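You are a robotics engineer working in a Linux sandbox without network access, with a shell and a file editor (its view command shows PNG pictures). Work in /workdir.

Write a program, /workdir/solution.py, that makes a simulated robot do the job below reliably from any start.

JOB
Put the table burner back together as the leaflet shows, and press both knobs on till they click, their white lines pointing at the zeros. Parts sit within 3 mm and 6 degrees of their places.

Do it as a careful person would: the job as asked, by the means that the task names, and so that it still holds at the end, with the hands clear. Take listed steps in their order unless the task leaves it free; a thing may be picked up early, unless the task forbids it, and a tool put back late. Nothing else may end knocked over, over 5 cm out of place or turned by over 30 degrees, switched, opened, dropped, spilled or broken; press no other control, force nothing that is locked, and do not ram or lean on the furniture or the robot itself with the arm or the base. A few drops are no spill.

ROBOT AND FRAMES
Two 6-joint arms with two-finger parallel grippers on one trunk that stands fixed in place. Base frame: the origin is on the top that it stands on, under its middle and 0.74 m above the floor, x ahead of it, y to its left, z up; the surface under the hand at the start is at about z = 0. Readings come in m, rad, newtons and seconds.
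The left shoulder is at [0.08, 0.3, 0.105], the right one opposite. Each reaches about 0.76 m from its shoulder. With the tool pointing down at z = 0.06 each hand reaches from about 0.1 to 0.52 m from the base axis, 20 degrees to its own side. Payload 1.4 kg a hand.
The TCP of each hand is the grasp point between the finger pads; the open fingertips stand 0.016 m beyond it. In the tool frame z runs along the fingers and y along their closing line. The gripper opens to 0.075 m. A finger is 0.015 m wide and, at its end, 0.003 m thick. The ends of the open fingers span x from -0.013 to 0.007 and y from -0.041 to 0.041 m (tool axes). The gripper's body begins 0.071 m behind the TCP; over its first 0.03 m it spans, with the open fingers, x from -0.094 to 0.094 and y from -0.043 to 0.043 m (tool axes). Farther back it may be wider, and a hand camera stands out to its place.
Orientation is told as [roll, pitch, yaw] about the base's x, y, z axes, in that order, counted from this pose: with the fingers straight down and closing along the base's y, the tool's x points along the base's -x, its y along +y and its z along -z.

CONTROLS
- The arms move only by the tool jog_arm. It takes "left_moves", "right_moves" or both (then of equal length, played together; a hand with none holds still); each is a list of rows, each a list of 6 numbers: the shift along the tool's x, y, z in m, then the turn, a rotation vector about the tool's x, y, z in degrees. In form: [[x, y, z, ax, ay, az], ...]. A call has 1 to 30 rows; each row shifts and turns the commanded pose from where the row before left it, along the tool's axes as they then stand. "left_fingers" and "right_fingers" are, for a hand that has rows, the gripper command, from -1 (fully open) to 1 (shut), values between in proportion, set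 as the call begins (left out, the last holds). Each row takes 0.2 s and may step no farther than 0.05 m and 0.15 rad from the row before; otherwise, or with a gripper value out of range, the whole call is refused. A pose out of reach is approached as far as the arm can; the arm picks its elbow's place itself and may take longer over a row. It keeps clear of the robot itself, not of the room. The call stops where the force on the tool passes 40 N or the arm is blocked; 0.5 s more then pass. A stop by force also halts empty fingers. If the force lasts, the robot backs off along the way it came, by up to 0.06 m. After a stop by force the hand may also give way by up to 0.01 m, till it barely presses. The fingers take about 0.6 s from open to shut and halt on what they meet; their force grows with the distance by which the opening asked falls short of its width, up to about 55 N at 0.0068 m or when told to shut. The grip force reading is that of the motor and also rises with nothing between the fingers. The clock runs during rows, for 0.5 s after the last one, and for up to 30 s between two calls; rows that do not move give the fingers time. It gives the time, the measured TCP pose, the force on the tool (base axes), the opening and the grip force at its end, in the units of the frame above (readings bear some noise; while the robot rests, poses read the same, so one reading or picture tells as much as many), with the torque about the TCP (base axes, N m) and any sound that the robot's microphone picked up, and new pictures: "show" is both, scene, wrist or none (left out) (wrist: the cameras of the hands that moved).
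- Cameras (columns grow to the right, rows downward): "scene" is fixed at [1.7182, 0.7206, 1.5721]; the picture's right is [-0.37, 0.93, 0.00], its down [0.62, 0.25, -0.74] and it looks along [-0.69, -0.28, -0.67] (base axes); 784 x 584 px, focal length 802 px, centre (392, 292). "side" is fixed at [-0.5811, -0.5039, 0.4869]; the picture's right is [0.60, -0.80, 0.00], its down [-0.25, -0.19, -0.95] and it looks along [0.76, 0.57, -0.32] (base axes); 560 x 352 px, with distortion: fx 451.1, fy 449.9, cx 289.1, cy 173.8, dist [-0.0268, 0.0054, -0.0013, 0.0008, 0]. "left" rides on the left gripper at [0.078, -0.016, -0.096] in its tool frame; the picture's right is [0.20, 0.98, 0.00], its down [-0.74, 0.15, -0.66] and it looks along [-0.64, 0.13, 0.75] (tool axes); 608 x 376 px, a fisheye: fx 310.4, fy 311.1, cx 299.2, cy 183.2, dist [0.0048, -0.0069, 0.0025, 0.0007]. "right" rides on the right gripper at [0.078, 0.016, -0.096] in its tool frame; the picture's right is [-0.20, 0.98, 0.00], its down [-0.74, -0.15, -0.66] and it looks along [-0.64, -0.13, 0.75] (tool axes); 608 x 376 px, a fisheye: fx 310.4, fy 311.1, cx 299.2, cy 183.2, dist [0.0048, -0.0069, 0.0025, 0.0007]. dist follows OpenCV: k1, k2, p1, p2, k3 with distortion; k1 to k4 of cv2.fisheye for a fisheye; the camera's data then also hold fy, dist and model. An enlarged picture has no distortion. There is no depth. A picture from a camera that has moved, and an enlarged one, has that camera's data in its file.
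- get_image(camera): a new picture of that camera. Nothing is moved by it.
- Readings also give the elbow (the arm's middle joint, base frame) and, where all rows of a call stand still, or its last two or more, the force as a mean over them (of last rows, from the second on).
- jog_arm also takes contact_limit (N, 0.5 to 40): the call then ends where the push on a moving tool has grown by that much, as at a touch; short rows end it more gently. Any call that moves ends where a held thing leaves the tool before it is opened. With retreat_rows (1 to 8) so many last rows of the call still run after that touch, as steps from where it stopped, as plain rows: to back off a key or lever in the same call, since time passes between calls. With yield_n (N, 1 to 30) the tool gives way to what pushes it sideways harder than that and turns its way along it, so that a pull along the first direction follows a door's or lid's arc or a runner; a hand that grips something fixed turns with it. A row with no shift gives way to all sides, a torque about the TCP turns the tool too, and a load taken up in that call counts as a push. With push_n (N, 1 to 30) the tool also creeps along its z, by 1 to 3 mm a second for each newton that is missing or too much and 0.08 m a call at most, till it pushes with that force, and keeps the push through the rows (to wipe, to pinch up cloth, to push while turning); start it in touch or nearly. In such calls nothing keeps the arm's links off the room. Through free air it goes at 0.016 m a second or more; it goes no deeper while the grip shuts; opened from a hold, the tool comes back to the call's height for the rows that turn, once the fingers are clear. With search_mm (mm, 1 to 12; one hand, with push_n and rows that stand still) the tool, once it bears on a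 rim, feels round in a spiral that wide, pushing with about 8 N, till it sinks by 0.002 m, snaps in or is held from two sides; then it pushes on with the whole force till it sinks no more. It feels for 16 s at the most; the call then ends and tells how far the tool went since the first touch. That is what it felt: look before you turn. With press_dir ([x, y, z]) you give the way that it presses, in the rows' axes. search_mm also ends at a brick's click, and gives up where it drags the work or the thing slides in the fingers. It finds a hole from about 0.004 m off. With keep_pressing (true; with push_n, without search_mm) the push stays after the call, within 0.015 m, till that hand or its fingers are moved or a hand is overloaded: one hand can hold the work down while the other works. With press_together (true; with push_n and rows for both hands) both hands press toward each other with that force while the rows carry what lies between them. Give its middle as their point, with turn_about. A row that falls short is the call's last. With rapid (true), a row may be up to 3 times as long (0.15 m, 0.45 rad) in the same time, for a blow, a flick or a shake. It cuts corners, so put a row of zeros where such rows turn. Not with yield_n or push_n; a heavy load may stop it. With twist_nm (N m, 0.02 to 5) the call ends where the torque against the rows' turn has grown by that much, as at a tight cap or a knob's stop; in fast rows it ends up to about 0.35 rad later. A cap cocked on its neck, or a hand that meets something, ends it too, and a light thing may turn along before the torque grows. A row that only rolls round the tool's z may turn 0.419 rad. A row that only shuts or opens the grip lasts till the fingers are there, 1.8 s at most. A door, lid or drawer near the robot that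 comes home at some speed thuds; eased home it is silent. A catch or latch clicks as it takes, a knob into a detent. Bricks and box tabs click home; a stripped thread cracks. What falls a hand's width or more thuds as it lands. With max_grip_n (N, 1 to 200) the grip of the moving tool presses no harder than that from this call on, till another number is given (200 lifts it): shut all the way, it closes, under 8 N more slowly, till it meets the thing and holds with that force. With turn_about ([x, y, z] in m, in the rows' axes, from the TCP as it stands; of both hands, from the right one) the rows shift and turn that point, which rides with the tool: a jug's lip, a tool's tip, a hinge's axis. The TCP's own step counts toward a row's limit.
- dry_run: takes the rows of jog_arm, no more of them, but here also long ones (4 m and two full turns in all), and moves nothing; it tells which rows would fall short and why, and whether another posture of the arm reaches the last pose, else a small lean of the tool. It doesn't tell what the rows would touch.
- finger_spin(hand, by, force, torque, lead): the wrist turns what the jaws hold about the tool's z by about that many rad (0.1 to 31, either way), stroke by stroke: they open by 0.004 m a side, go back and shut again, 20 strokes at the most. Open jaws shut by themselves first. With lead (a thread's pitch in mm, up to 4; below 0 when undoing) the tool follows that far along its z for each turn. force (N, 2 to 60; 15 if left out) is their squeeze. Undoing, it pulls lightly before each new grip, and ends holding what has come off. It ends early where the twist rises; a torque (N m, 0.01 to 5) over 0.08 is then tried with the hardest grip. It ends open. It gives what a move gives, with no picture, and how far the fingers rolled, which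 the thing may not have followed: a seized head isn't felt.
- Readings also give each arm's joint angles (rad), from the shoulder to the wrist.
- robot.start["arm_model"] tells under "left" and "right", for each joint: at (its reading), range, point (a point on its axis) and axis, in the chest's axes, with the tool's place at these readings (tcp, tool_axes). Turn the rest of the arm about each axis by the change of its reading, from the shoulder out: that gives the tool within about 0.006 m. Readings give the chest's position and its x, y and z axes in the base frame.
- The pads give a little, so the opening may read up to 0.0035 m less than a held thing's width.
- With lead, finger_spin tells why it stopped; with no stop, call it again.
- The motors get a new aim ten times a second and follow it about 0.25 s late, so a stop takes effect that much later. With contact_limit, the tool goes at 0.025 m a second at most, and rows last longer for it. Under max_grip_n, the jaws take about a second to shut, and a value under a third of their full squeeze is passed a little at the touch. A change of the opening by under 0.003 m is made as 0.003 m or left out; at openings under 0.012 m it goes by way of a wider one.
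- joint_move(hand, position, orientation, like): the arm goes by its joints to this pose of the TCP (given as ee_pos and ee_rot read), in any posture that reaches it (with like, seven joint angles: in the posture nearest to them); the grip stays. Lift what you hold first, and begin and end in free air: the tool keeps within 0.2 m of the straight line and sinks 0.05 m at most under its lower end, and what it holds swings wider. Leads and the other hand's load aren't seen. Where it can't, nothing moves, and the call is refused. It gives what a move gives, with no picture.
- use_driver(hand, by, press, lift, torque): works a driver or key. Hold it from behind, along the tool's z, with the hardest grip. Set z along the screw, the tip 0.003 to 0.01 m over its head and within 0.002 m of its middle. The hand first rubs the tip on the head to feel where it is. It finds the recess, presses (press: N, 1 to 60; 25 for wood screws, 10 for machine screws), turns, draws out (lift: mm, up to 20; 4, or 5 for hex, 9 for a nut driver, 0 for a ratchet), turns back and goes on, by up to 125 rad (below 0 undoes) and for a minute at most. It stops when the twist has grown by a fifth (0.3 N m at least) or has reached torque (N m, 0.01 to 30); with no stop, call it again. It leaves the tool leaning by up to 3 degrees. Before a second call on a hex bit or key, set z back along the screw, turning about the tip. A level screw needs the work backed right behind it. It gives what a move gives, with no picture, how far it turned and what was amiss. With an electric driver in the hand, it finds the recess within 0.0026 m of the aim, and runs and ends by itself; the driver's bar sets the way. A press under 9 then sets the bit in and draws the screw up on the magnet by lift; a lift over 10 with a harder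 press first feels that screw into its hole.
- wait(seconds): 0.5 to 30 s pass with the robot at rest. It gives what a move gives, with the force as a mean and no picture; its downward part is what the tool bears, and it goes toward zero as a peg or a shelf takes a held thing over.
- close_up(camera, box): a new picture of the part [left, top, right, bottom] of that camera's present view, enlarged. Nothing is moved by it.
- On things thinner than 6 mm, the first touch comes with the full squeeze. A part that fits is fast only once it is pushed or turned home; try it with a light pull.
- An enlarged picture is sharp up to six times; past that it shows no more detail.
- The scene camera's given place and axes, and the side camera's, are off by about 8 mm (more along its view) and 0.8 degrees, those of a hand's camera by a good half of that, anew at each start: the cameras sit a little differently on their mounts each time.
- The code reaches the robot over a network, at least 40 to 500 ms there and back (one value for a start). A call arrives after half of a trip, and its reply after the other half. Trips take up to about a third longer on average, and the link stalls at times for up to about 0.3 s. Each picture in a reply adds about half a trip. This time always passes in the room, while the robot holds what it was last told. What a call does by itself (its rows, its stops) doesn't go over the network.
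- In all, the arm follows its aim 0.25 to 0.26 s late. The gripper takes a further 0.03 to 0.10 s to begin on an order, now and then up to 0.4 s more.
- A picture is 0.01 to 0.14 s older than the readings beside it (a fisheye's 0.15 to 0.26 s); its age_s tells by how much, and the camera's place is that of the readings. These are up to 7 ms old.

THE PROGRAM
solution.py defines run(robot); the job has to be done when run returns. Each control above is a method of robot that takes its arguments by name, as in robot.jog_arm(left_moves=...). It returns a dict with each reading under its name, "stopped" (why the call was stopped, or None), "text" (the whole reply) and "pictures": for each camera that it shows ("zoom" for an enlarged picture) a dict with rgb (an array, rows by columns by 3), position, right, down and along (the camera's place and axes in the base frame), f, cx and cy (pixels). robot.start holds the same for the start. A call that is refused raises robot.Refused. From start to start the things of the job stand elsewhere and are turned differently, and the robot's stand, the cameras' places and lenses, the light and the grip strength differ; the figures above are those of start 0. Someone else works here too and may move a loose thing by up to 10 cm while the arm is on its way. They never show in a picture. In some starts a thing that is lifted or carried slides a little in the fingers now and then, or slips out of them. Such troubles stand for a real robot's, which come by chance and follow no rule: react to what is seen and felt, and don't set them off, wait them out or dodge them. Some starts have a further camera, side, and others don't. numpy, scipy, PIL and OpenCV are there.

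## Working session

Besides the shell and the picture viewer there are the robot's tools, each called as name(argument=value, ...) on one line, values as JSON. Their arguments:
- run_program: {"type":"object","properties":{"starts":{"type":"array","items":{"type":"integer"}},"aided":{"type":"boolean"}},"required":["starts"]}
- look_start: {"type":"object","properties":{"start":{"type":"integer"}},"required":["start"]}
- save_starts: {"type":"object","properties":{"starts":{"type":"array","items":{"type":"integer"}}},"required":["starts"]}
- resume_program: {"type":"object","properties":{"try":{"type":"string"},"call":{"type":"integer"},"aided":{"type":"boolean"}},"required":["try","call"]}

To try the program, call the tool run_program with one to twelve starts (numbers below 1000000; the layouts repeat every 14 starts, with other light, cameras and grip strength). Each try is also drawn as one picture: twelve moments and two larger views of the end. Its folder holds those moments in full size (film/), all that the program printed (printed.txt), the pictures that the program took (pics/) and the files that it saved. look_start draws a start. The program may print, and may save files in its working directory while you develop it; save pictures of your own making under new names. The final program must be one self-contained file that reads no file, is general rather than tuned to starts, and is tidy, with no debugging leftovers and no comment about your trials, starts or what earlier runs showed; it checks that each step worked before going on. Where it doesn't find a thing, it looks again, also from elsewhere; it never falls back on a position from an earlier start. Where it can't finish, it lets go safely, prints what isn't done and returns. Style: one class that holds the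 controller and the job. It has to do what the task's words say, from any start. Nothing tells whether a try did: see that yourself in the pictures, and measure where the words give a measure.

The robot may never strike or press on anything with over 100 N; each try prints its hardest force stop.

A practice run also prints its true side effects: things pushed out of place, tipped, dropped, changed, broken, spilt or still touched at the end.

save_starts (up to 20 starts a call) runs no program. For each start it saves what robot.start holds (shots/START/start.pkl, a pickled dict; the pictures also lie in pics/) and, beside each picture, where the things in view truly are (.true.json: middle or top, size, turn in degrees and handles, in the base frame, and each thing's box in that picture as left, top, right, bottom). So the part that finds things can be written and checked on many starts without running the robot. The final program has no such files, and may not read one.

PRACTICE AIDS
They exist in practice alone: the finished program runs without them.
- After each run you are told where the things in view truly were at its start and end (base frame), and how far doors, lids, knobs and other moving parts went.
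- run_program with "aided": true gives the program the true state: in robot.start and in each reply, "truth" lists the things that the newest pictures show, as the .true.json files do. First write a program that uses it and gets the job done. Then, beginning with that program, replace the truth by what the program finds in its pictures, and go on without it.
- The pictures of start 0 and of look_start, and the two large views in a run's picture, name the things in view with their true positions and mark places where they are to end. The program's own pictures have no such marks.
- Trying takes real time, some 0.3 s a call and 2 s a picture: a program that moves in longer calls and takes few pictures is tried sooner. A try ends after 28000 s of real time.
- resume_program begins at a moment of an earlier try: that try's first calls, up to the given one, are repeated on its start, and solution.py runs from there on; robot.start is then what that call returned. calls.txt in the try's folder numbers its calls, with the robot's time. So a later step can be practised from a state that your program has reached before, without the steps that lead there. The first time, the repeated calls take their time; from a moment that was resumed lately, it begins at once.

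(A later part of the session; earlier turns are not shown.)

```bash
cd /workdir; cat src/g_*.py src/h_*.py
```

```text
# ---------------------------------------------------------------- the job

FULL_OPENING = 75 * MM
SLIT = 14 * MM
GOOD_BURNER = 0.5
GOOD_PART = 0.47
POLE = shape(cylinder(45, 0, 600))
PATIENCE = 16
# Stances to look for parts from: azimuth toward the arm's own side, radius, lean and roll.
SURVEYS = [(10, 0.3, 8, -75), (25, 0.21, 0, 0), (-5, 0.3, 8, 75), (-35, 0.3, 8, 75),
           (-50, 0.21, 0, 0), (-15, 0.21, 0, 0), (40, 0.22, 0, 90), (60, 0.21, 0, 0), (50, 0.27, 5, -75)]


class BurnerJob:
    """Puts the table burner together with both arms, guided by the cameras on the hands.

    A Kalman filter holds the burner's place and the errors of both arms, and every picture of the
    burner refines it. Tool poses are meant as true poses unless they are called read.
    """

    def __init__(self, robot):
        self.robot, self.reading = robot, robot.start
        self.arms = [make_arm(robot.start, hand) for hand in ("left", "right")]
        self.doubt = np.diag(np.r_[1, 1, 3, ARM_DOUBT, ARM_DOUBT] ** 2)
        self.state = np.zeros(len(self.doubt))
        for arm, errors in zip(self.arms, np.arange(3, len(self.state)).reshape(2, -1)):
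            arm.errors, arm.play = errors, errors[-6:]
            arm.lens = make_view(robot.start["pictures"][arm.hand])
            arm.mount, arm.mount_error = inverse(self.read_tool(arm)) @ arm.lens.read, np.eye(4)
            arm.load, arm.grip, arm.hold = None, None, None
            arm.calibrated, arm.parked = False, False
        self.loose, self.fitted, self.unchecked, self.missing = [], [], [], []
        self.surveys, self.trays, self.mishaps = [], [], []
        self.back = max(self.read_tool(arm)[0, 3] for arm in self.arms) + 0.06

    # ------------------------------------------------------------ moving

    def read_tool(self, arm):
        axes = Rotation.from_euler("xyz", self.reading[f"{arm.hand}_ee_rot"]).as_matrix()
        return pose(self.reading[f"{arm.hand}_ee_pos"], axes @ TOOL_DOWN)

    def tool(self, arm):
        return true_tool(arm, self.state[arm.errors], joints_of(arm, self.read_tool(arm)))

    def opening(self, arm):
        return self.reading[f"{arm.hand}_opening"]

    def spare(self, arm, tool):
        return ease(arm, joint_readings(arm, self.state[arm.errors], tool), tool)

    def jog(self, arm, rows, opening=None, **options):
        """Runs rows, and tells whether they ran to their end."""
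        if opening is not None:
            options[f"{arm.hand}_fingers"] = float(np.clip(1 - 2 * opening / FULL_OPENING, -1, 1))
        self.reading = self.robot.jog_arm(**{f"{arm.hand}_moves": np.array(rows).tolist()}, **options)
        if arm.load and "left the tool" in self.reading["text"]:
            self.lose(arm)
        return not self.reading["stopped"] and "out of reach" not in self.reading["text"]

    def lose(self, arm):
        """Notes where a part fell, and that it may have knocked what is fitted."""
        part, arm.load = arm.load, None
        part.pose = self.tool(arm) @ arm.hold
        self.missing.append(part)
        self.unchecked = [other for other in self.uppermost() if distance(other.pose, part.pose) < 0.2]
        raise RuntimeError(f"the {part.kind.name} slipped out of the {arm.hand} hand")

    def set_fingers(self, arm, opening):
        self.jog(arm, np.zeros((2, 6)), opening)

    def follow(self, arm, path, stride=30 * MM, **options):
        """Takes the tool through a list of poses, and tells whether it got to the end."""
        stations = [self.read_tool(arm)]
        for tool in path:
            here = stations[-1]
            twist = pose_twist(inverse(here) @ tool_of(arm, joint_readings(arm, self.state[arm.errors], tool)))
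            count = 1 + int(max(np.linalg.norm(twist[:3]) / stride, np.linalg.norm(twist[3:]) / 0.14))
            stations += [here @ twist_pose(twist * (k + 1) / count) for k in range(count)]
        rows = [pose_twist(inverse(a) @ b) / [1, 1, 1, DEG, DEG, DEG] for a, b in zip(stations, stations[1:])]
        return all(self.jog(arm, rows[k:k + 30], **options) for k in range(0, len(rows), 30))

    def settle(self, arm, tool, within=0.7 * MM):
        """Brings the tool to rest at a pose in free air nearby."""
        for _ in range(3):
            if not self.follow(arm, [tool, tool], 15 * MM) or distance(self.tool(arm), tool) < within:
                break

    def lower(self, arm, tool):
        """Sinks gently to a pose, and gives the height that is left where something bears the tool."""
        for _ in range(4):
            before = self.tool(arm)[2, 3]
            if self.follow(arm, [tool], 5 * MM, contact_limit=9) or before - self.tool(arm)[2, 3] < 1 * MM:
                break
        return self.tool(arm)[2, 3] - tool[2, 3]

    def outline(self, arm, opening):
        """Points on the hand and on what it holds, in the tool frame."""
        held = carry(arm.hold, arm.load.kind.hull) if arm.load else np.zeros((0, 3))
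        return np.vstack([hand_points(arm, opening), held])

    def gap(self, points, ignored=None):
        """How far each point is from the things about, and from the leaflet that leans back behind them."""
        leaflet = self.back + 15 * MM + 0.4 * points[:, 2] - points[:, 0]
        return np.min([leaflet] + [clearance(solid, frame, points) for solid, frame in self.things(ignored)], axis=0)

    def raised(self, arm, stance, outline, level):
        """The pose nearest a stance that the arm can take with the whole outline above a level, or None."""
        for lean in sorted(range(-15, 40, 3), key=abs):
            tool = stance_pose(arm, *stance[:3], stance[3] + lean * DEG, *stance[4:])
            tool = shifted(tool, UP * max(0, level - carry(tool, outline)[:, 2].min()))
            if self.spare(arm, tool) > 0:
                return tool
        return None

    def route(self, arm, goal, outline):
        """The lowest clear way to a pose: the poses up, those across and those down."""
        def climb(tool, level):
            levels = np.arange(level, carry(tool, outline)[:, 2].min(), -12 * MM)[::-1]
            return [self.raised(arm, stance_of(arm, tool), outline, z) for z in levels]

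        start = self.tool(arm)
        first, last = stance_of(arm, start), stance_of(arm, goal)
        shares = np.linspace(0, 1, 3 + int(max(np.abs(last - first) / [0.07, 0.025, 0.025, 0.1, 0.1, 0.12])))
        best = Record(gap=-np.inf)
        for level, early, inward in product(np.arange(0.08, 0.15, 0.015), (0, 0.3, -0.3), (0, 0.8)):
            stances = first + shares[:, None] * (last - first)
            stances[:, 1] += inward * np.sin(np.pi * shares) * (0.27 - stances[:, 1])
            stances[:, 5] += early * np.sin(np.pi * shares) * (last[5] - first[5])
            way = Record(up=climb(start, level), down=climb(goal, level)[::-1] + [goal],
                         across=[self.raised(arm, stance, outline, level) for stance in stances])
            if all(tool is not None for tool in way.up + way.across + way.down):
                way.gap = self.gap(np.vstack([carry(tool, outline) for tool in way.across])).min()
                best = max(best, way, key=lambda way: way.gap)
            if best.gap > 17 * MM:
                break
        if best.gap <= 0:
            raise RuntimeError(f"the {arm.hand} hand has no clear way")
        return best

    def travel(self, arm, goal, opening=None):
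        """Takes the tool over the work to a pose, after the other hand has made way."""
        if goal is None:
            raise RuntimeError(f"the {arm.hand} hand doesn't reach")
        for other in without(self.arms, arm):
            self.park(other)
        self.go(arm, goal, opening)

    def go(self, arm, goal, opening=None):
        arm.parked = False
        self.loosen(arm)
        for _ in range(3):
            way = self.route(arm, goal, self.outline(arm, max(self.opening(arm), opening or 0)))
            if (self.follow(arm, way.up) and self.follow(arm, way.across[1:], opening=opening)
                    and self.follow(arm, way.down + [goal])) or distance(self.tool(arm), goal) < 5 * MM:
                return
        raise RuntimeError(f"the {arm.hand} hand was held up on its way")

    def park(self, arm):
        if not arm.parked:
            self.go(arm, stance_pose(arm, 40 * DEG * arm.side, 0.23, 0.155))
            arm.parked = True

    # ------------------------------------------------------------ seeing

    def burner(self, state=None):
        x, y, yaw = (self.state if state is None else state)[:3]
        return level_pose((x, y, 0), yaw)

    def assembly(self, ignored=None):
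        """The burner's shape, with the solids of the parts fitted so far."""
        pieces = [(BURNER, np.zeros(3))] + [(part.kind.shape, part.seat[:3, 3])
                                            for part in self.fitted if part is not ignored]
        return Record(**{
            **vars(BURNER), "extent": BURNER.extent + UP * 35 * MM,
            "tubes": np.vstack([solid.tubes + [x, y, 0, 0, z, z] for solid, (x, y, z) in pieces]),
            "boxes": np.vstack([solid.boxes + np.r_[place, place] for solid, place in pieces])})

    def things(self, ignored=None):
        """Shapes and poses of everything known to stand on the table."""
        burner = [(self.assembly(ignored), self.burner())] if self.state[:2].any() else []
        return [(POLE, np.eye(4)), *burner,
                *[(part.kind.shape, part.pose) for part in self.loose if part is not ignored]]

    def screens(self, view, ignored=None):
        return [(solid, inverse(view.camera) @ frame) for solid, frame in self.things(ignored)]

    def uppermost(self):
        """The part fitted last on each socket."""
        return list({tuple(part.seat[:2, 3]): part for part in self.fitted if part.kind is not KNOB}.values())

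    def loosen(self, arm):
        """Forgets the play of an arm whose posture or load changes."""
        self.state[arm.play] = self.doubt[arm.play] = self.doubt[:, arm.play] = 0
        self.doubt[arm.play, arm.play] = PLAY ** 2

    def look(self, arm, points=None):
        """A picture from a hand's camera, enlarged around the points if they leave room for that."""
        half = np.inf
        if points is not None:
            pixels = project(arm.lens, carry(inverse(self.tool(arm) @ arm.mount_error @ arm.mount), points))
            middle, half = (pixels.min(0) + pixels.max(0)) / 2, max(120, np.ptp(pixels, axis=0).max() / 2 + 25)
        if half < 200 and inside(arm.lens, middle, 20):
            box = np.r_[np.maximum(middle - half, 0), np.minimum(middle + half, arm.lens.rgb.shape[1::-1])]
            picture = self.robot.close_up(camera=arm.hand, box=box.astype(int).tolist())["pictures"]["zoom"]
        else:
            picture = self.robot.get_image(camera=arm.hand)["pictures"][arm.hand]
        view = make_view(picture)
        view.arm, view.opening, view.joints = arm, self.opening(arm), joints_of(arm, self.read_tool(arm))
        view.mount = pose(arm.mount[:3, 3], (inverse(self.read_tool(arm)) @ view.read)[:3, :3])
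        return self.locate(view)

    def locate(self, view):
        """Gives a view its camera's pose and the mask of the hand, by what is known now."""
        view.tool = inverse(view.arm.mount_error @ view.mount)
        view.camera = true_tool(view.arm, self.state[view.arm.errors], view.joints) @ inverse(view.tool)
        view.mask = hand_mask(view, view.tool, view.opening)
        return view

    def sight_burner(self, view):
        """Refines the filter by a picture, and tells whether the burner was seen in it."""
        def predicted(state):
            return inverse(true_tool(arm, state[arm.errors], view.joints)) @ self.burner(state)

        def slopes_at(state):
            back = inverse(predicted(state))
            return np.transpose([pose_twist(predicted(state + 1e-6 * unit) @ back) / 1e-6
                                 for unit in np.eye(len(state))])

        arm, model = view.arm, self.assembly()
        screens = [(arm.load.kind.shape, view.tool @ arm.hold)] if arm.load else []
        self.doubt[arm.play, arm.play] += (PLAY / 2) ** 2
        self.doubt[:3, :3] += np.diag([0.2 * MM, 0.2 * MM, 0.05 * DEG]) ** 2
        slopes = slopes_at(self.state)
        spread = np.minimum(1.5 * np.sqrt(np.diag(slopes @ self.doubt @ slopes.T)), spread_of(10, 3))
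        fit = fit_shape(view, model, view.tool @ predicted(self.state), spread, view.tool, screens)
        if fit.score < GOOD_BURNER or fit.count < 40:
            found = find_burner(view, model, screens)
            if found.score < GOOD_BURNER:
                return False
            fit = fit_shape(view, model, found.pose, spread_of(2, 1), view.tool, screens)
            seen = view.camera @ fit.pose
            if np.any(np.abs(pose_twist(inverse(self.burner()) @ seen)) > 3 * spread):
                self.state[:3] = *seen[:2, 3], yaw_of(seen)
                self.doubt[:3, :3] += np.eye(3)
        state, info = self.state, fit.info / 4
        for _ in range(3):
            slopes = slopes_at(state)
            miss = pose_twist(inverse(view.tool) @ fit.pose @ inverse(predicted(state)))
            gain = self.doubt @ slopes.T @ np.linalg.solve(info @ slopes @ self.doubt @ slopes.T + np.eye(6), info)
            state = self.state + gain @ (miss + slopes @ (state - self.state))
        doubt = self.doubt - gain @ slopes @ self.doubt
        self.state, self.doubt = state, (doubt + doubt.T) / 2
        self.locate(view)
        return True

    def seek_burner(self, arm):
        """The first view that shows the burner, and its rough pose."""
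        for (radius, lean), azimuth in product(((0.2, 0), (0.32, 12)), (-45, -20, -70)):
            self.travel(arm, stance_pose(arm, azimuth * DEG * arm.side, radius, 0.155, lean * DEG), SLIT)
            view = self.look(arm)
            found = find_burner(view, BURNER)
            if found.score > GOOD_BURNER:
                return view, view.camera @ found.pose
        raise RuntimeError("the burner wasn't found")

    def calibrate(self, arm):
        """Learns from views of the burner and of the fingers where an arm truly is."""
        view, seen = self.seek_burner(arm)
        if not self.state[:2].any():
            self.state[:3] = *seen[:2, 3], yaw_of(seen)
        middle = np.clip(seen[:3, 3], arm.foot + (0.24, -0.34, 0.125), arm.foot + (0.32, 0.34, 0.125))
        azimuth = stance_of(arm, pose(middle))[0]
        views, shifts = [view], []
        for lean, roll in ((0, 0), (8, 75), (24, 0), (8, -75)):
            place = pose(middle - heading(azimuth + roll * DEG) * (0.07 + lean / 600))
            stance = np.r_[stance_of(arm, place)[:3], lean * DEG, 0, roll * DEG]
            self.travel(arm, self.raised(arm, stance, self.outline(arm, 0.06), 0.105), 0.06)
            views.append(self.look(arm))
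            zoom = self.look(arm, carry(self.tool(arm), finger_corners(0.06)[:, :5].reshape(-1, 3)))
            fit = fit_fingers(zoom, zoom.tool, zoom.opening)
            if fit.score > 0.55:
                shifts.append((inverse(fit.pose) @ zoom.tool)[:3, 3])
        if not shifts:
            raise RuntimeError(f"the {arm.hand} camera doesn't make out its fingers")
        arm.mount_error = pose(np.median(shifts, axis=0))
        count = 0
        for view in views:
            self.loosen(arm)
            count += self.sight_burner(self.locate(view))
        if count < 3:
            raise RuntimeError(f"the {arm.hand} camera doesn't make out the burner")
        for view in views:
            self.keep(view)
        for stance in SURVEYS[:3]:
            self.survey(self.take_stance(arm, *stance))
        self.trays, arm.calibrated = find_trays(self.surveys), True

    def keep(self, view):
        """Keeps a view for mapping the ground, with the cells of the ground that it shows."""
        points = carry(inverse(view.camera), GROUND)
        view.ground = np.linalg.norm(points, axis=-1) < 0.5
        view.ground[view.ground] = in_sight(view, points[view.ground], self.screens(view)[:2])
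        self.surveys.append(view)

    def survey(self, arm):
        """Updates the loose parts by a picture from where a hand is."""
        view = self.look(arm)
        self.keep(view)
        standing = [part for part in self.loose if tilt_of(part.pose) == 0]
        for found in sorted(find_parts(view, self.screens(view)[:2], standing), key=lambda part: part.merit):
            found.pose = levelled(found.pose)
            rivals = self.rivals(found)
            if not without(rivals, *standing) and all(part.kind is found.kind or part.merit < found.merit
                                                      for part in rivals):
                self.note(found)
        return view

    def rivals(self, part):
        """The loose parts that can't be there if this one is; there is room under a pan support."""
        return [other for other in self.loose if distance(other.pose, part.pose) < 35 * MM
                and (other.kind is SUPPORT) == (part.kind is SUPPORT)]

    def note(self, part):
        self.loose = without(self.loose, *self.rivals(part)) + [part]
        self.back = max(self.back, *(carry(frame, solid.points)[:, 0].max() for solid, frame in self.things()))

    def take_stance(self, arm, azimuth, radius, lean, roll):
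        self.travel(arm, stance_pose(arm, azimuth * DEG * arm.side, radius, 0.16 + lean * MM, lean * DEG,
                                     roll=roll * DEG * arm.side), SLIT)
        return arm

    def overlooks(self, frame):
        """Takes the nearer hand to one view of a place after the other."""
        arm = min(self.arms, key=lambda arm: distance(frame, pose(arm.foot)))
        azimuth, radius = stance_of(arm, pose(frame[:3, 3], TOOL_DOWN))[:2]
        for roll in (0, 70, -70):
            stance = (azimuth, np.interp(radius, (0.23, 0.36, 0.6), (0.21, 0.34, 0.45)), 0.15, 0, 0, roll * DEG)
            self.travel(arm, self.raised(arm, stance, self.outline(arm, FULL_OPENING), 0.135), FULL_OPENING)
            yield arm

    def outlooks(self, kind):
        """Takes the hands to one view after the other, first of where a part of this kind went missing."""
        for part in [part for part in self.missing if part.kind is kind][-1:]:
            yield from self.overlooks(part.pose)
        for stances, arm in product((SURVEYS[3:6], SURVEYS[6:] + SURVEYS[:3]), self.arms):
            for stance in stances:
                yield self.take_stance(arm, *stance)

    def stock(self, kind, count):
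        """That many loose parts of a kind, searched for if they aren't known."""
        def known():
            return sorted((part for part in self.loose if part.kind is kind), key=lambda part: -part.merit)

        outlooks, views = self.outlooks(kind), []
        while len(known()) < count:
            arm = next(outlooks, None)
            if arm is None:
                raise RuntimeError(f"a {kind.name} wasn't found")
            views.append(self.survey(arm))
            if len(known()) < count:
                self.seek_strayed(kind, views[-3:])
        return known()[:count]

    def seek_strayed(self, kind, views):
        """Notes a part that lies askew or among other things, if the last view and another agree on it."""
        known = [part.pose for part in self.loose + self.fitted if part.kind is kind]
        views[-1].strayed = find_strayed(views[-1], kind, self.screens(views[-1]), known)
        agreed = []
        for view, other in permutations(views, 2):
            for part in view.strayed:
                again = sight(other, kind, part.pose, spread_of(3, 3), self.screens(other))
                if min(part.score, again.score) > GOOD_PART and distance(part.pose, again.pose) < 10 * MM:
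                    agreed.append(Record(kind=kind, pose=part.pose, merit=part.merit + again.merit))
        if agreed:
            self.note(max(agreed, key=lambda part: part.merit))

    def look_at_seat(self, arm, kind, seat):
        """A picture of a seat, of the burner around it and of what the hand holds."""
        around = carry(self.burner() @ seat, [(50 * MM * a, 50 * MM * b, 0) for a in SIGNS for b in SIGNS])
        around[:, 2] = BURNER_TOP
        part = self.tool(arm) @ arm.hold if arm.load else self.burner() @ seat
        return self.look(arm, np.vstack([around, carry(part, kind.hull)]))

    def sight_load(self, view):
        """Measures how a hand holds its part, and tells whether the part was seen."""
        arm, kind = view.arm, view.arm.load.kind
        fits = [fit_shape(view, kind.shape, view.tool @ arm.hold, spread, view.tool, draws=draws)
                for spread, draws in ((spread_of(2, 2.5), 600), (spread_of(5, 9), 3000))]
        fit = fits[int(fits[1].score > fits[0].score + 0.05)]
        if fit.score > GOOD_PART and right_way_round(view, kind, fit.pose):
            arm.hold = inverse(view.tool) @ fit.pose
            return True
        if self.opening(arm) < 0.2 * MM:
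            self.lose(arm)
        return False
```

```bash
cd /workdir; cat src/i_*.py src/j_*.py
```

```text
    # ------------------------------------------------------------ planning

    @staticmethod
    def hover(kind, grip):
        """How far over its grip a hand is clear of the part."""
        return kind.height - grip.tip + 12 * MM

    def strain(self, arm, tool, hover):
        """The cost of reaching a pose from above; it is higher near poses at which something went wrong."""
        spare = self.spare(arm, drawn_back(tool, hover))
        if spare > 0:
            spare = min(spare, self.spare(arm, tool))
        if spare <= 0:
            return np.inf
        likeness = sum(np.exp(-(((tool - other) / [0.7, 0.7, 0.7, 25 * MM]) ** 2).sum()) for other in self.mishaps)
        return 0.1 / spare + 2 * likeness

    def squeeze(self, arm, tool, grip, part, in_seat=False):
        """The cost of having the open hand close to other things; seats leave room for the fingertips."""
        points = hand_points(arm, grip.opening)
        allowance, points = 10 * MM * (points[:, 2] > 5 * MM), carry(tool, points)
        gap = min((self.gap(points, part) + in_seat * allowance).min(), (points[:, 2] - TRAY_FLOOR + allowance).min())
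        if gap < 2 * MM:
            return np.inf
        rims = [max(2 * MM, clearance(TRAY, tray, points).min()) for tray in self.trays]
        return sum((5 * MM / each) ** 2 for each in [gap] + rims)

    def holds(self, part, frame, in_seat=False):
        """For each hand and grip, the best tool pose for a part at this pose, with its cost."""
        result = []
        for arm, grip in product(self.arms, part.kind.grips):
            tools = [frame @ spin @ grip.pose for spin in part.kind.turns]
            strains = [self.strain(arm, tool, self.hover(part.kind, grip)) + grip.cost / 2 for tool in tools]
            best = Record(arm=arm, grip=grip, tool=None, cost=np.inf)
            for index in np.argsort(strains):
                if strains[index] < best.cost:
                    cost = strains[index] + self.squeeze(arm, tools[index], grip, part, in_seat)
                    if cost < best.cost:
                        best.tool, best.cost = tools[index], cost
            result.append(best)
        return result

    @staticmethod
    def cheapest(part, picks, places, seat=None):
        """The move by the hand and grip that do best at both ends."""
        pick, place = min(zip(picks, places), key=lambda pair: pair[0].cost + pair[1].cost)
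        return Record(part=part, seat=seat, arm=pick.arm, grip=pick.grip, pick=pick.tool, place=place.tool,
                      cost=pick.cost + place.cost)

    def free_spots(self, part, near, shunned=None):
        """Some poses, as near a point as may be, at which a part stands on bare ground and clear of all else."""
        heights = find_bare_ground(self.surveys, self.trays, [arm.foot for arm in self.arms])
        kind, places = part.kind, GROUND[::3, ::3].reshape(-1, 3)
        yaws = [0] if kind.round else yaw_of(part.pose) + np.arange(0, kind.period - DEG, 30 * DEG)
        taken, spots = [], []
        for place in places[np.argsort(np.linalg.norm(places - near, axis=1))[:3000]]:
            if len(taken) == 7 or any(np.linalg.norm(place - other) < 40 * MM for other in taken):
                continue
            found = []
            for yaw in yaws:
                hull = carry(level_pose(place, yaw), kind.hull)
                height = sample(heights, ground_cells(hull[hull[:, 2] < 15 * MM])).max()
                if (np.isfinite(height) and self.gap(hull + UP * height, part).min() > 12 * MM
                        and min(np.linalg.norm(hull - arm.foot, axis=1).min() for arm in self.arms) > 0.11
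                        and not (shunned and self.crowding(shunned, kind, level_pose(place, yaw)) < 25 * MM)):
                    found.append(level_pose(place + UP * height, yaw))
            taken, spots = taken + [place] * bool(found), spots + found
        return spots

    @staticmethod
    def crowding(part, kind, frame):
        """How near a part, once it is lifted a little, comes to one of a kind at a pose."""
        top = part.kind.hull * [1, 1, 0] + UP * (part.kind.height + 3 * MM)
        return clearance(kind.shape, frame, carry(part.pose, top)).min()

    def free_seats(self, kind):
        return without(kind.seats, *(part.seat for part in self.fitted))

    def plan(self, kind):
        """The next move for a kind of part: to a free seat, part of the way there, or of what stands in the way."""
        seats = self.free_seats(kind)
        parts = self.stock(kind, len(seats))
        picks = [self.holds(part, part.pose) for part in parts]
        places = [self.holds(parts[0], self.burner() @ seat, in_seat=True) for seat in seats]
        costs = np.array([[min(self.cheapest(None, pick, place).cost, 15) for place in places] for pick in picks])
        order = min(permutations(range(len(seats))), key=lambda order: costs[range(len(seats)), order].sum())
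        index = np.argmin(costs[range(len(seats)), order] - [200 * part.pose[2, 3].round(2) for part in parts])
        part, pick, place = parts[index], picks[index], places[order[index]]
        moves = [self.cheapest(part, pick, place, seats[order[index]])]
        if moves[0].cost > 6:
            moves += self.relays(part, pick, place)
        for other in without(self.loose, part):
            room = self.crowding(part, other.kind, other.pose)
            if room < 1 * MM:
                moves = self.clearings(other, part) or moves
                break
            if room < 40 * MM and min(move.cost for move in moves) > 12:
                moves += self.clearings(other, part)
        move = min(moves, key=lambda move: move.cost)
        if move.cost == np.inf:
            raise RuntimeError(f"no hand can take a {kind.name} to its place")
        return move

    def relays(self, part, picks, places):
        """Moves that put a part down again, to be taken on by the other hand or in another grip."""
        between = (self.arms[0].foot + self.arms[1].foot) / 2 + (0.08, 0, 0)
        moves = []
        for spot in self.free_spots(part, between) + self.free_spots(part, part.pose[:3, 3])[:12]:
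            holds = self.holds(part, spot)
            moves.append(self.cheapest(part, picks, holds))
            moves[-1].cost += self.cheapest(part, holds, places).cost + 1
        return moves

    def clearings(self, part, wanted):
        """Moves that take a part out of the way of the wanted one."""
        picks = self.holds(part, part.pose)
        moves = [self.cheapest(part, picks, self.holds(part, spot))
                 for spot in self.free_spots(part, part.pose[:3, 3], wanted)]
        moves = [move for move in moves if move.cost < np.inf]
        for move in moves:
            spot = move.place @ move.grip.hold
            move.cost += 10 + 5 * distance(spot, part.pose) + sum(
                self.crowding(other, part.kind, spot) < 15 * MM for other in without(self.loose, part))
        return moves

    # ------------------------------------------------------------ working

    def approach(self, arm, tool, opening=None):
        """Travels to a pose, or as far over it as is clear of all that stands on the table."""
        outline = self.outline(arm, opening or self.opening(arm))
        self.travel(arm, self.raised(arm, stance_of(arm, tool), outline, 0.07), opening)

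    def aim(self, move, view, spread):
        """Measures the part that is to be picked up, and corrects the move's grip by it."""
        part, kind, planned = move.part, move.part.kind, move.pick @ move.grip.hold
        seen = sight(view, kind, part.pose, spread, self.screens(view, part), any_yaw=True)
        if seen.score < GOOD_PART:
            self.loose = without(self.loose, part)
            self.missing.append(part)
            raise RuntimeError(f"the {kind.name} isn't where it was seen before")
        part.pose = levelled(seen.pose) if tilt_of(seen.pose) < 3.5 * DEG else seen.pose
        tool = turned_like(kind, part.pose, planned) @ move.grip.pose
        cost = self.strain(move.arm, tool, self.hover(kind, move.grip)) + self.squeeze(move.arm, tool, move.grip, part)
        if cost == np.inf or np.linalg.norm(turn_vector(inverse(move.pick) @ tool)) > 15 * DEG:
            raise RuntimeError(f"the {kind.name} needs another grip")
        move.pick = tool

    def pick_up(self, move):
        arm, grip, kind = move.arm, move.grip, move.part.kind
        hover = self.hover(kind, grip)
        self.approach(arm, drawn_back(move.pick, hover + 15 * MM), grip.opening)
        view = self.survey(arm)
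        move.part = next((part for part in self.rivals(move.part) if part.kind is kind), None)
        if move.part is None:
            raise RuntimeError(f"another part was taken for the {kind.name}")
        self.aim(move, view, spread_of((6, 6, 3), (2, 2, 4)))
        self.settle(arm, drawn_back(move.pick, hover), 2 * MM)
        self.aim(move, self.look(arm, carry(move.part.pose, kind.hull)), spread_of(2.5, (2, 2, 3)))
        self.follow(arm, [drawn_back(move.pick, hover - 7 * MM)])
        if self.lower(arm, move.pick) > 3.5 * MM:
            self.follow(arm, [drawn_back(move.pick, hover)], 10 * MM)
            raise RuntimeError(f"the fingers met something over the {kind.name}")
        self.set_fingers(arm, 0)
        if abs(self.opening(arm) + 0.8 * MM - grip.width) > 3.5 * MM:
            self.set_fingers(arm, grip.opening)
            self.follow(arm, [drawn_back(move.pick, hover)], 10 * MM)
            raise RuntimeError(f"the fingers missed the {kind.name}")
        arm.load, arm.grip, arm.hold = move.part, grip, grip.hold
        self.loose = without(self.loose, move.part)

    def let_go(self, arm):
        """Opens the fingers a little and lifts them off the part, which then counts as loose."""
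        part, tool = arm.load, self.tool(arm)
        part.pose, arm.load = levelled(tool @ arm.hold), None
        self.loose.append(part)
        self.set_fingers(arm, self.opening(arm) + 10 * MM)
        self.follow(arm, [drawn_back(tool, self.hover(part.kind, arm.grip))] * 2, 10 * MM)
        self.loosen(arm)
        return part

    def put_down(self, arm, tool):
        """Sets the held part on the ground where the planned grip would have it at this tool pose."""
        spot = tool @ arm.grip.hold
        self.approach(arm, shifted(tool, UP * 25 * MM))
        self.sight_load(self.look(arm, carry(self.tool(arm) @ arm.hold, arm.load.kind.hull)))
        tool = spot @ inverse(arm.hold)
        self.settle(arm, shifted(tool, UP * 18 * MM), 2 * MM)
        self.lower(arm, shifted(tool, -UP * 5 * MM))
        self.let_go(arm)

    def put_aside(self, arm):
        """Sets the held part down near where it came from."""
        part = arm.load
        holds = [hold for spot in self.free_spots(part, part.pose[:3, 3]) for hold in self.holds(part, spot)
                 if hold.arm is arm and hold.grip is arm.grip and hold.cost < np.inf]
        if not holds:
            raise RuntimeError(f"there is no room to put the {part.kind.name} down")
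        self.put_down(arm, min(holds, key=lambda hold: hold.cost + 10 * distance(hold.tool, part.pose)).tool)

    def seating_tool(self, arm, seat, height):
        """The tool pose that has the held part this high over its seat."""
        seated = turned_like(arm.load.kind, self.burner() @ seat, self.tool(arm) @ arm.hold)
        return shifted(seated, UP * height) @ inverse(arm.hold)

    def misfit(self, kind, seat, frame):
        """The twist from a seat to a part at this pose."""
        return pose_twist(inverse(turned_like(kind, self.burner() @ seat, frame)) @ frame)

    def measure(self, arm, seat):
        """Looks at the held part and the burner, and gives the twist from the seat to the part."""
        kind = arm.load.kind
        view = self.look_at_seat(arm, kind, seat)
        if not self.sight_load(view):
            raise RuntimeError(f"the {kind.name} can't be made out in the hand")
        if not (self.sight_burner(view) or self.sight_burner(self.look(arm))):
            raise RuntimeError("the burner can't be made out")
        return self.misfit(kind, seat, self.tool(arm) @ arm.hold)

    def press(self, arm, force, **options):
        """Presses straight down and eases off again, and tells whether something clicked."""
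        down = (-self.tool(arm)[2, :3]).tolist()
        self.jog(arm, np.zeros((10, 6)), push_n=force, press_dir=down, **options)
        heard = str(self.reading.get("heard"))
        self.jog(arm, np.zeros((8, 6)), push_n=2, press_dir=down)
        self.loosen(arm)
        return "snap" in heard or "click" in heard

    def insert(self, arm, seat):
        """Lines the held part up and sinks it into its seat, and tells whether it went in."""
        kind = arm.load.kind
        for _ in range(3):
            self.settle(arm, self.seating_tool(arm, seat, kind.depth + 5 * MM))
            if np.all(np.abs(self.measure(arm, seat)) < spread_of((1.2, 1.2, 99), 2)):
                break
        self.follow(arm, [self.seating_tool(arm, seat, kind.depth + 1.5 * MM)])
        self.lower(arm, self.seating_tool(arm, seat, kind.depth - 2.5 * MM))
        if kind is KNOB:
            return self.press(arm, 30) or self.press(arm, 30, search_mm=5) or self.measure(arm, seat)[2] < 1.5 * MM
        self.lower(arm, self.seating_tool(arm, seat, -2 * MM))
        entered = min(kind.depth - 2 * MM, 5 * MM)
        if self.measure(arm, seat)[2] < entered:
            return True
        self.press(arm, 8, search_mm=4)
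        return self.measure(arm, seat)[2] < entered

    def put_in(self, move):
        arm, seat, kind = move.arm, move.seat, move.part.kind
        self.approach(arm, shifted(move.place, UP * (kind.depth + 20 * MM)))
        self.measure(arm, seat)
        if not any(self.insert(arm, seat) for _ in range(2)):
            raise RuntimeError(f"the {kind.name} didn't go home")
        part = self.let_go(arm)
        part.seat, self.loose = seat, without(self.loose, part)
        self.fitted.append(part)
        if not self.sits_right(arm, part):
            self.unchecked.append(part)
        if not self.due():
            self.unchecked += self.uppermost()

    def sits_right(self, arm, part):
        """Whether a hand's camera shows a fitted part in its seat."""
        view = self.look_at_seat(arm, part.kind, part.seat)
        if not (self.sight_burner(view) or self.sight_burner(self.look(arm))):
            return False
        seated = turned_like(part.kind, self.burner() @ part.seat, part.pose)
        seen = sight(self.locate(view), part.kind, seated, spread_of(2, 3), self.screens(view, part))
        misfit = self.misfit(part.kind, part.seat, seen.pose)
        return seen.score > GOOD_PART and np.all(np.abs(misfit) < spread_of(2.8, (2.5, 2.5, 5)))

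    def review(self, part):
        """Looks at a fitted part from several sides; if it isn't in its seat, it has to be fitted again."""
        right = any(self.sits_right(arm, part) for arm in self.overlooks(part.pose))
        self.unchecked = without(self.unchecked, part)
        if not right:
            self.fitted = without(self.fitted, part)
            self.missing.append(part)
            raise RuntimeError(f"the {part.kind.name} doesn't sit right")

    def carry_out(self, move):
        """Makes a move, and remembers the pose at which it goes wrong, if it does."""
        attempted = move.pick
        try:
            self.pick_up(move)
            attempted = move.place
            if move.seat is None:
                self.put_down(move.arm, move.place)
            else:
                self.put_in(move)
        except RuntimeError:
            self.mishaps.append(attempted)
            raise

    def due(self):
        """The kinds of the parts still to be fitted, in their order."""
        return [kind for kind in KINDS for _ in self.free_seats(kind)]

    def step(self):
        """Does the one thing that is needed next."""
        for arm in self.arms:
            if not arm.calibrated:
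                return self.calibrate(arm)
            if arm.load:
                return self.put_aside(arm)
        if self.unchecked:
            return self.review(self.unchecked[0])
        return self.carry_out(self.plan(self.due()[0]))

    def attempt(self, action, *arguments):
        try:
            action(*arguments)
        except (RuntimeError, self.robot.Refused) as setback:
            print(f"Setback: {setback}.")

    def withdraw(self, arm):
        """Lets a part that is still held down onto what is under it, and takes the hand clear of the work."""
        if arm.load:
            self.lower(arm, shifted(self.tool(arm), -UP * (self.tool(arm) @ arm.hold)[2, 3]))
            self.let_go(arm)
        self.park(arm)

    def work(self):
        most, stalled = 0, 0
        try:
            while (self.due() or self.unchecked) and stalled < PATIENCE:
                self.attempt(self.step)
                most, stalled = (len(self.fitted), 0) if len(self.fitted) > most else (most, stalled + 1)
        finally:
            for arm in self.arms:
                if arm.load:
                    self.attempt(self.put_aside, arm)
                self.attempt(self.withdraw, arm)
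            undone = [f"{kind.name} not fitted" for kind in self.due()]
            undone += [f"{part.kind.name} not checked" for part in self.unchecked]
            print("Not done: " + ", ".join(undone) + "." if undone else "The burner is put together.")


def run(robot):
    BurnerJob(robot).work()
```

```bash
cd /workdir/dev; for f in t6.py fake.py tr.py rep.py db.py mkcache.py ed.py w_log.py w_run.py; do echo "=== $f"; cat $f; done; head -30 t4.py
```

```text
=== t6.py
from fake import *
from t4 import NAMES,short
import time,sys
S=np.array([DEG,MM,MM,DEG,DEG,DEG])
def spots(job,part):
    places = np.array(list(product(np.arange(0.15, 0.45, 0.015), np.arange(-0.3, 0.3, 0.015), [0])))
    reach = part.kind.radius + 12 * MM
    patch = np.array([heading(angle) * reach * share for angle in np.arange(12) * 30 * DEG for share in (0.2, 0.6, 1)])
    points = (places[:, None] + patch).reshape(-1, 3)
    ok = job.gap(points + UP * 10 * MM, part).reshape(len(places), -1).min(1) > 12 * MM
    for t in job.trays:
        l=carry(inverse(level_pose(t['centre'],t['yaw']*DEG)),points)
        ok&=~np.all(np.abs(l[:,:2])<np.array(t['size'][:2])/2,axis=1).reshape(len(places),-1).any(1)
    places=np.vstack([places[ok],carry(job.burner(),[(0,-.072,.05)])]);sp=[]
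    for place in sorted(places, key=lambda place: max(np.linalg.norm(place - arm.foot) for arm in job.arms)):
        if all(np.linalg.norm(place - other) > 45 * MM for other in sp): sp.append(place)
    yaws = [0] if part.kind.round else np.arange(0, part.kind.period, 30 * DEG)
    return [level_pose(place, yaw) for place in sp[:7] + [part.pose[:3, 3]] for yaw in yaws]
for n in map(int,sys.argv[1:]):
    r=Fake(n);job=BurnerJob(r);t0=time.time();T=lay.layout(n)
    b=[t for t in T if t['name']=='table burner'][0];job.state[:3]=*b['centre'][:2],b['yaw']*DEG
    job.trays=[t for t in T if 'tray' in t['name']];job.free_spots=lambda p:spots(job,p)
    job.loose=[Record(kind=NAMES[t['name']],pose=level_pose((*t['centre'][:2],t['foot_top_z'][0]),t['yaw']*DEG),merit=1) for t in T if t['name'] in NAMES]
    out=[]
    try:
      for kind in KINDS:
        while job.free_seats(kind):
            m=job.plan(kind);a=m.arm
            out.append(f"{short(kind)}{a.hand[0].upper()}{round(tilt_of(m.pick@pose(axes=TOOL_DOWN))/DEG)}:{m.cost:.1f}"+('w' if kind is KNOB and m.grip.width>.02 else ''))
            job.approach(a,m.pick,.04,m.grip.opening);job.follow(a,[m.pick]);a.load,a.hold=m.part,inverse(m.pick)@m.part.pose;job.forget(m.part);job.set_fingers(a,m.grip.width)
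            job.approach(a,m.place,kind.depth+.02);job.follow(a,[m.place]);p=job.let_go(a)
            if m.seat is None: job.loose.append(p);out[-1]+='>(%d,%d,%d)'%tuple(p.pose[:3,3]/MM)
            else: p.seat=m.seat;job.fitted.append(p)
    except Exception as e:
        import traceback;out.append('FAIL '+repr(e)+traceback.format_exc().split('\n')[-4][:150])
    print(n,' '.join(out),f'rows {r.rows} {time.time()-t0:.0f}s',flush=True)
=== fake.py
from sol import *
import lay
class Fake:
    Refused=KeyError
    def __init__(s,n):
        s.start=lay.start(n);s.r={k:v for k,v in s.start.items() if k!='pictures'};s.r['stopped']=None;s.r['text']='';s.rows=0;s.calls=0
    def jog_arm(s,**kw):
        s.r=dict(s.r);s.calls+=1
        for h in('left','right'):
            if h+'_moves' not in kw: continue
            T=pose(s.r[h+'_ee_pos'],Rotation.from_euler('xyz',s.r[h+'_ee_rot']).as_matrix()@TOOL_DOWN)
            assert 1<=len(kw[h+'_moves'])<=30
            for row in np.array(kw[h+'_moves']):
                assert np.linalg.norm(row[:3])<.05 and np.linalg.norm(row[3:])*DEG<.15,row
                T=T@twist_pose(row*[1,1,1,DEG,DEG,DEG]);s.rows+=1
            s.r[h+'_ee_pos']=T[:3,3];s.r[h+'_ee_rot']=Rotation.from_matrix(T[:3,:3]@TOOL_DOWN).as_euler('xyz')
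            if h+'_fingers' in kw: s.r[h+'_opening']=(1-kw[h+'_fingers'])/2*.075
        return s.r
=== tr.py
"""Replays a run with the run's own solution.py and prints a compact trace. usage: trace.py run [from] [to]"""
import sys,glob,types
from rep import *
import rep
def module(run):
    src=open(glob.glob(f'/workdir/runs/{run}/solution.py')[0]).read()
    m=types.ModuleType('m');exec(compile(src,'solution.py','exec'),m.__dict__);return m
def f1(a): return '['+' '.join(f'{x:.1f}' for x in a)+']'
def trace(run,lo=0,hi=1e9,jogs=False,quiet=False):
    m=module(run);L=load(run);R=Replay(L);job=m.BurnerJob(R);rec=[]
    def P(*a):
        if lo<=R.n<=hi and not quiet: print(R.n,*a)
        if R.n>hi: raise End()
    last={}
    ofs=m.fit_shape
    def fs(*a,**k):
        last['fit']=f=ofs(*a,**k);return f
    m.fit_shape=fs
    def hook(name,after,before=None):
        o=getattr(job,name,None)
        if o is None: return
        def w(*a,**k):
            b=before(*a,**k) if before else None
            r=o(*a,**k);after(r,b,*a,**k);return r
        setattr(job,name,w)
    def a_jog(r,b,arm,rows,opening=None,**o):
        rd=job.reading;h=arm.hand
        odd=[f'{k}: {v}' for k,v in rd.items() if not any(k.startswith(p) for p in('left_','right_','chest','time','text','pictures','truth','stopped','head','stops so','left joints','right joints'))]
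        if jogs or rd['stopped'] or odd:
            P('    jog',len(rows),o or '',f1(job.tool(arm)[:3,3]/MM),'F',rd[h+'_contact_force'],'op',rd[h+'_opening'],rd[h+'_finger_force'],(rd['stopped'] or '')[:110],str(odd)[:250] if odd else '')
    hook('jog',a_jog)
    hook('plan',lambda r,b,kind:P('PLAN',kind.name,r.arm.hand,f'cost {r.cost:.1f} w{r.grip.width/MM:.0f}','relay' if r.seat is None else '',*[(m.stance_of(r.arm,t)/[DEG,MM,MM,DEG,DEG,DEG]).round().astype(int) for t in(r.pick,r.place)],'t',job.reading['time']))
    hook('pick_up',lambda r,b,mv:P('  picked',r,'opening',job.opening(mv.arm)))
    def a_load(r,b,v):
        r=r is not False
        f=last['fit'];last['load']=f'load {f.score:.2f}/{f.count} d{f1(pose_twist(v.arm.hold@inverse(b))/U)}' if r else f'load LOST {f.score:.2f}'
        rec.append(Record(n=R.n,what='load',view=v,kind=v.arm.load.kind.name,pose=f.pose,ok=r,score=f.score))
        if not r: P(last['load'])
    hook('sight_load',a_load,lambda v:v.arm.hold)
    def a_b(r,b,v):
        f=last['fit'];g=inverse(v.camera)@job.burner()
        last['b']=f'burner {"" if r else "FAIL "}{f.score:.2f}/{f.count} d{f1((pose_twist(inverse(v.tool)@g@inverse(b)@v.tool)/U)[:3])}'
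        rec.append(Record(n=R.n,what='burner',view=v,pose=g,ok=r,score=f.score,fitted=[(p.kind.name,p.seat) for p in job.fitted],held=bool(v.arm.load)))
        if not v.arm.load: P('  ',last['b'])
    hook('sight_burner',a_b,lambda v:inverse(v.camera)@job.burner())
    hook('measure',lambda r,b,*a,**k:P('  off',f1(r/MM) if r is not None else None,last['load'],last.get('b')))
    hook('inspect',lambda r,b,v,p:P('  inspect',p.kind.name,*((round(r[0],2),f1(r[1]/U)) if isinstance(r,tuple) else (r,))))
    osi=m.sight
    def si(*a,**k):
        last['sight']=r=osi(*a,**k);return r
    m.sight=si
    hook('aim',lambda r,b,mv,v,sp:P(f"  aim {last['sight'].score:.2f}",f1((mv.part.pose-b)[:3,3]/MM),'z',round(mv.part.pose[2,3]/MM,1)),lambda mv,v,sp:mv.part.pose)
    m.print=lambda *a:P('PRINT',*a)
    try: job.work()
    except End as e: pass
    except RuntimeError as e: print('END',R.n,e)
    return job,rec,L
if __name__=='__main__':
    a=sys.argv[1:];j='-j' in a;a=[x for x in a if x!='-j']
    trace(a[0],*map(int,a[1:]),jogs=j)
=== rep.py
from sol import *
import pickle,glob,time
from mont import mont
np.set_printoptions(linewidth=200,suppress=True,precision=2)
U=spread_of(1,1)
def load(run):
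    f=open(glob.glob(f'/workdir/runs/{run}/log.pkl')[0],'rb');L=[]
    while True:
        try: L.append(pickle.load(f))
        except Exception: break
    return L
def dec(r):
    r=dict(r)
    if r.get('pictures'): r['pictures']={k:{**p,'rgb':cv2.imdecode(p['rgb'],1)} for k,p in r['pictures'].items()}
    return r
class End(BaseException): pass
class Replay:
    """Answers pictures in order; every jog between pictures is answered loosely."""
    Refused=KeyError
    def __init__(s,L): s.L=L;s.n=0;s.start=dec(L[0][2])
    def __getattr__(s,name):
        def call(**kw):
            s.n+=1
            if s.n>=len(s.L) or s.L[s.n][0]!=name: raise End(s.n,name)
            return dec(s.L[s.n][2])
        return call
def view_at(job,L,i):
    name,kw,r=L[i];j=i
    while L[j][0] not in('jog_arm','start'): j-=1
    job.reading=L[j][2];arm=[a for a in job.arms if a.hand==kw['camera']][0]
    view=make_view(list(dec(r)['pictures'].values())[0])
    view.arm, view.opening, view.joints = arm, job.opening(arm), joints_of(arm, job.read_tool(arm))
    view.mount = pose(arm.mount[:3,3],(inverse(job.read_tool(arm)) @ view.read)[:3,:3])
    return job.locate(view)
def draw(view,items,im=None,scale=1):
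    im=cv2.resize(view.rgb,None,fx=scale,fy=scale,interpolation=cv2.INTER_CUBIC) if im is None else im
    for model,frame,col,*label in items:
        p,_=visible_edges(view,model,frame)
        for u,v in (project(view,p)+.5)*scale-.5: cv2.circle(im,(int(round(u)),int(round(v))),0 if scale==1 else 1,col,-1)
        if label:
            u,v=project(view,frame[:3,3])*scale;cv2.putText(im,label[0],(int(u)-25,int(v)),0,.4,(255,255,0),1,cv2.LINE_AA)
    return im
=== db.py
from rep import *
KIND={k.name:k for k in KINDS}
def items(pat='*'):
    out=[]
    for f in sorted(glob.glob(f'/workdir/dev/cache/{pat}.pkl')): out+=pickle.load(open(f,'rb'))
    return out
def vw(o):
    v=Record(**o['view']);v.rgb=cv2.imdecode(o['png'],1)
    v.tone=np.log(cv2.GaussianBlur(v.rgb.astype(np.float32),(0,0),.7)+20);v.mask=hand_mask(v,v.tool,v.opening);return v
def tag(o): return f"{o['run'].replace('_start','_')}:{o['view']['n']}"
=== mkcache.py
"""Replays runs and stores located views (aim, load, inspect, survey) with the truth. usage: mkcache.py RUN..."""
import sys,io,contextlib
from tr import *
import tr
def slim(v):
    d={k:x for k,x in vars(v).items() if k not in('rgb','tone','mask','arm')};d['hand']=v.arm.hand;return d
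def make(run):
    m=module(run);L=load(run);R=Replay(L);job=m.BurnerJob(R);out=[]
    olook=job.look
    def look(*a,**k):
        v=olook(*a,**k);v.n=R.n;return v
    job.look=look
    def ctx(): return dict(burner=job.burner(),fitted=[(p.kind.name,p.seat) for p in job.fitted],loose=[(p.kind.name,p.pose) for p in job.loose])
    def hook(name,f):
        o=getattr(job,name)
        def w(*a,**k):
            pre=dict(hold=[x.hold for x in job.arms],load=[x.load and x.load.kind.name for x in job.arms]);r=None
            try:
                r=o(*a,**k);return r
            finally:
                try: out.append({**f(r,pre,*a,**k),**ctx(),'what':name})
                except Exception as e: pass
        setattr(job,name,w)
    hook('aim',lambda r,pre,mv,v,sp:dict(view=slim(v),kind=mv.part.kind.name,pose=mv.part.pose,ok=r is not None))
    hook('sight_load',lambda r,pre,v:dict(view=slim(v),kind=pre['load'][v.arm.hand=='right'],before=pre['hold'][v.arm.hand=='right'],hold=v.arm.hold))
    hook('inspect',lambda r,pre,v,p:dict(view=slim(v),kind=p.kind.name,seat=p.seat,pose=p.pose))
    hook('survey',lambda r,pre,arm:dict(view=slim(r)))
    m.print=lambda *a:None
    try: job.work()
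    except (End,RuntimeError): pass
    for o in out:
        n=o['view']['n'];o['png']=list(L[n][2]['pictures'].values())[0]['rgb'];o['run']=run
        j=n
        while L[j][0]!='jog_arm': j-=1
        o['truth']=L[j][2].get('truth')
    pickle.dump(out,open(f'cache/{run}.pkl','wb'));print(run,len(out))
for run in sys.argv[1:]: make(run)
=== ed.py
def sub(path, old, new):
    path='/workdir/src/'+path;s=open(path).read(); assert s.count(old)==1,(path,old,s.count(old)); open(path,'w').write(s.replace(old,new))
def between(path, start, end, new):
    path='/workdir/src/'+path;s=open(path).read(); a=s.index(start); b=s.index(end,a) if end else len(s); open(path,'w').write(s[:a]+new+s[b:])
=== w_log.py


import pickle as _pickle, sys as _sys, time as _time, traceback as _tb
class LogRobot:
    def __init__(s, robot):
        s._r=robot; s.start=robot.start; s.Refused=robot.Refused; s.f=open('log.pkl','wb'); s.n=0
        s._put('start',{},robot.start)
    def _put(s,name,kw,r):
        r=dict(r)
        if r.get('pictures'):
            r['pictures']={k:{**p,'rgb':cv2.imencode('.png',np.asarray(p['rgb']),[cv2.IMWRITE_PNG_COMPRESSION,1])[1]} for k,p in r['pictures'].items()}
        _pickle.dump((name,kw,r),s.f); s.f.flush()
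    def __getattr__(s,name):
        def call(**kw):
            r=getattr(s._r,name)(**kw); s.n+=1; s._put(name,kw,r); return r
        return call
=== w_run.py

def run(robot):
    global print
    r=LogRobot(robot);p=print
    print=lambda *a:p(r.n,*a)
    try: BurnerJob(r).work()
    except Exception: print(_tb.format_exc()[-900:])
from rep import *
import sys
NAMES={k.name:k for k in KINDS};NAMES['gas knob']=KNOB
def short(k): return ''.join(w[:2] for w in k.name.split() if w not in('burner','flame'))
import lay
ALL=[]
if __name__=='__main__':
  for run in sys.argv[1:]:
    L=load(run);job,ids=pickle.load(open(f'job_{run}.pkl','rb'));T=lay.layout(int(run.split('start')[1])%14)
    b=[t for t in T if t['name']=='table burner'][0]
    G=job.burner()@inverse(level_pose((*b['centre'][:2],0),b['yaw']*DEG))
    truth=[(NAMES[t['name']],G@level_pose((*t['centre'][:2],t['foot_top_z'][0]),t['yaw']*DEG)) for t in T if t['name'] in NAMES]
    ims=[]
    for i in ids:
        v=view_at(job,L,i);t=time.time();F=find_parts(v,TRAY_FLOOR,job.screens(v)[:2]);good=[];bad=[]
        for f in F:
            d,P=min(((distance(P,f.pose),P) for k,P in truth if k is f.kind),key=lambda a:a[0])
            ALL.append((run[4:],i,short(f.kind),d<.018,f.score,f.count,f.clutter,f.whole,f.pose[2,3]/MM,f.pose[:2,3]/MM,min((distance(P,f.pose),short(k)) for k,P in truth),wrap(yaw_of(f.pose)-yaw_of(P),f.kind.period)/DEG))
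            (good if d<.015 else bad).append(f'{short(f.kind)} {f.score:.2f}'+(f' {d/MM:.0f}' if d<.015 else '')+(f' y{wrap(yaw_of(f.pose)-yaw_of(P),f.kind.period)/DEG:.0f}' if f.kind is KNOB and d<.015 else ''))
        if 0: print(i,f'{time.time()-t:.1f}s',', '.join(good),'|| BAD',', '.join(bad))
        ims.append(draw(v,[(f.kind.shape,inverse(v.camera)@f.pose,(0,255,0),f'{short(f.kind)}{f.score:.2f}') for f in F]))
    mont(ims[:8],f'../pics/{run}_L.png',2,labels=ids[:8]);mont(ims[8:],f'../pics/{run}_R.png',2,labels=ids[8:])
  pickle.dump(ALL,open('all.pkl','wb'))
```

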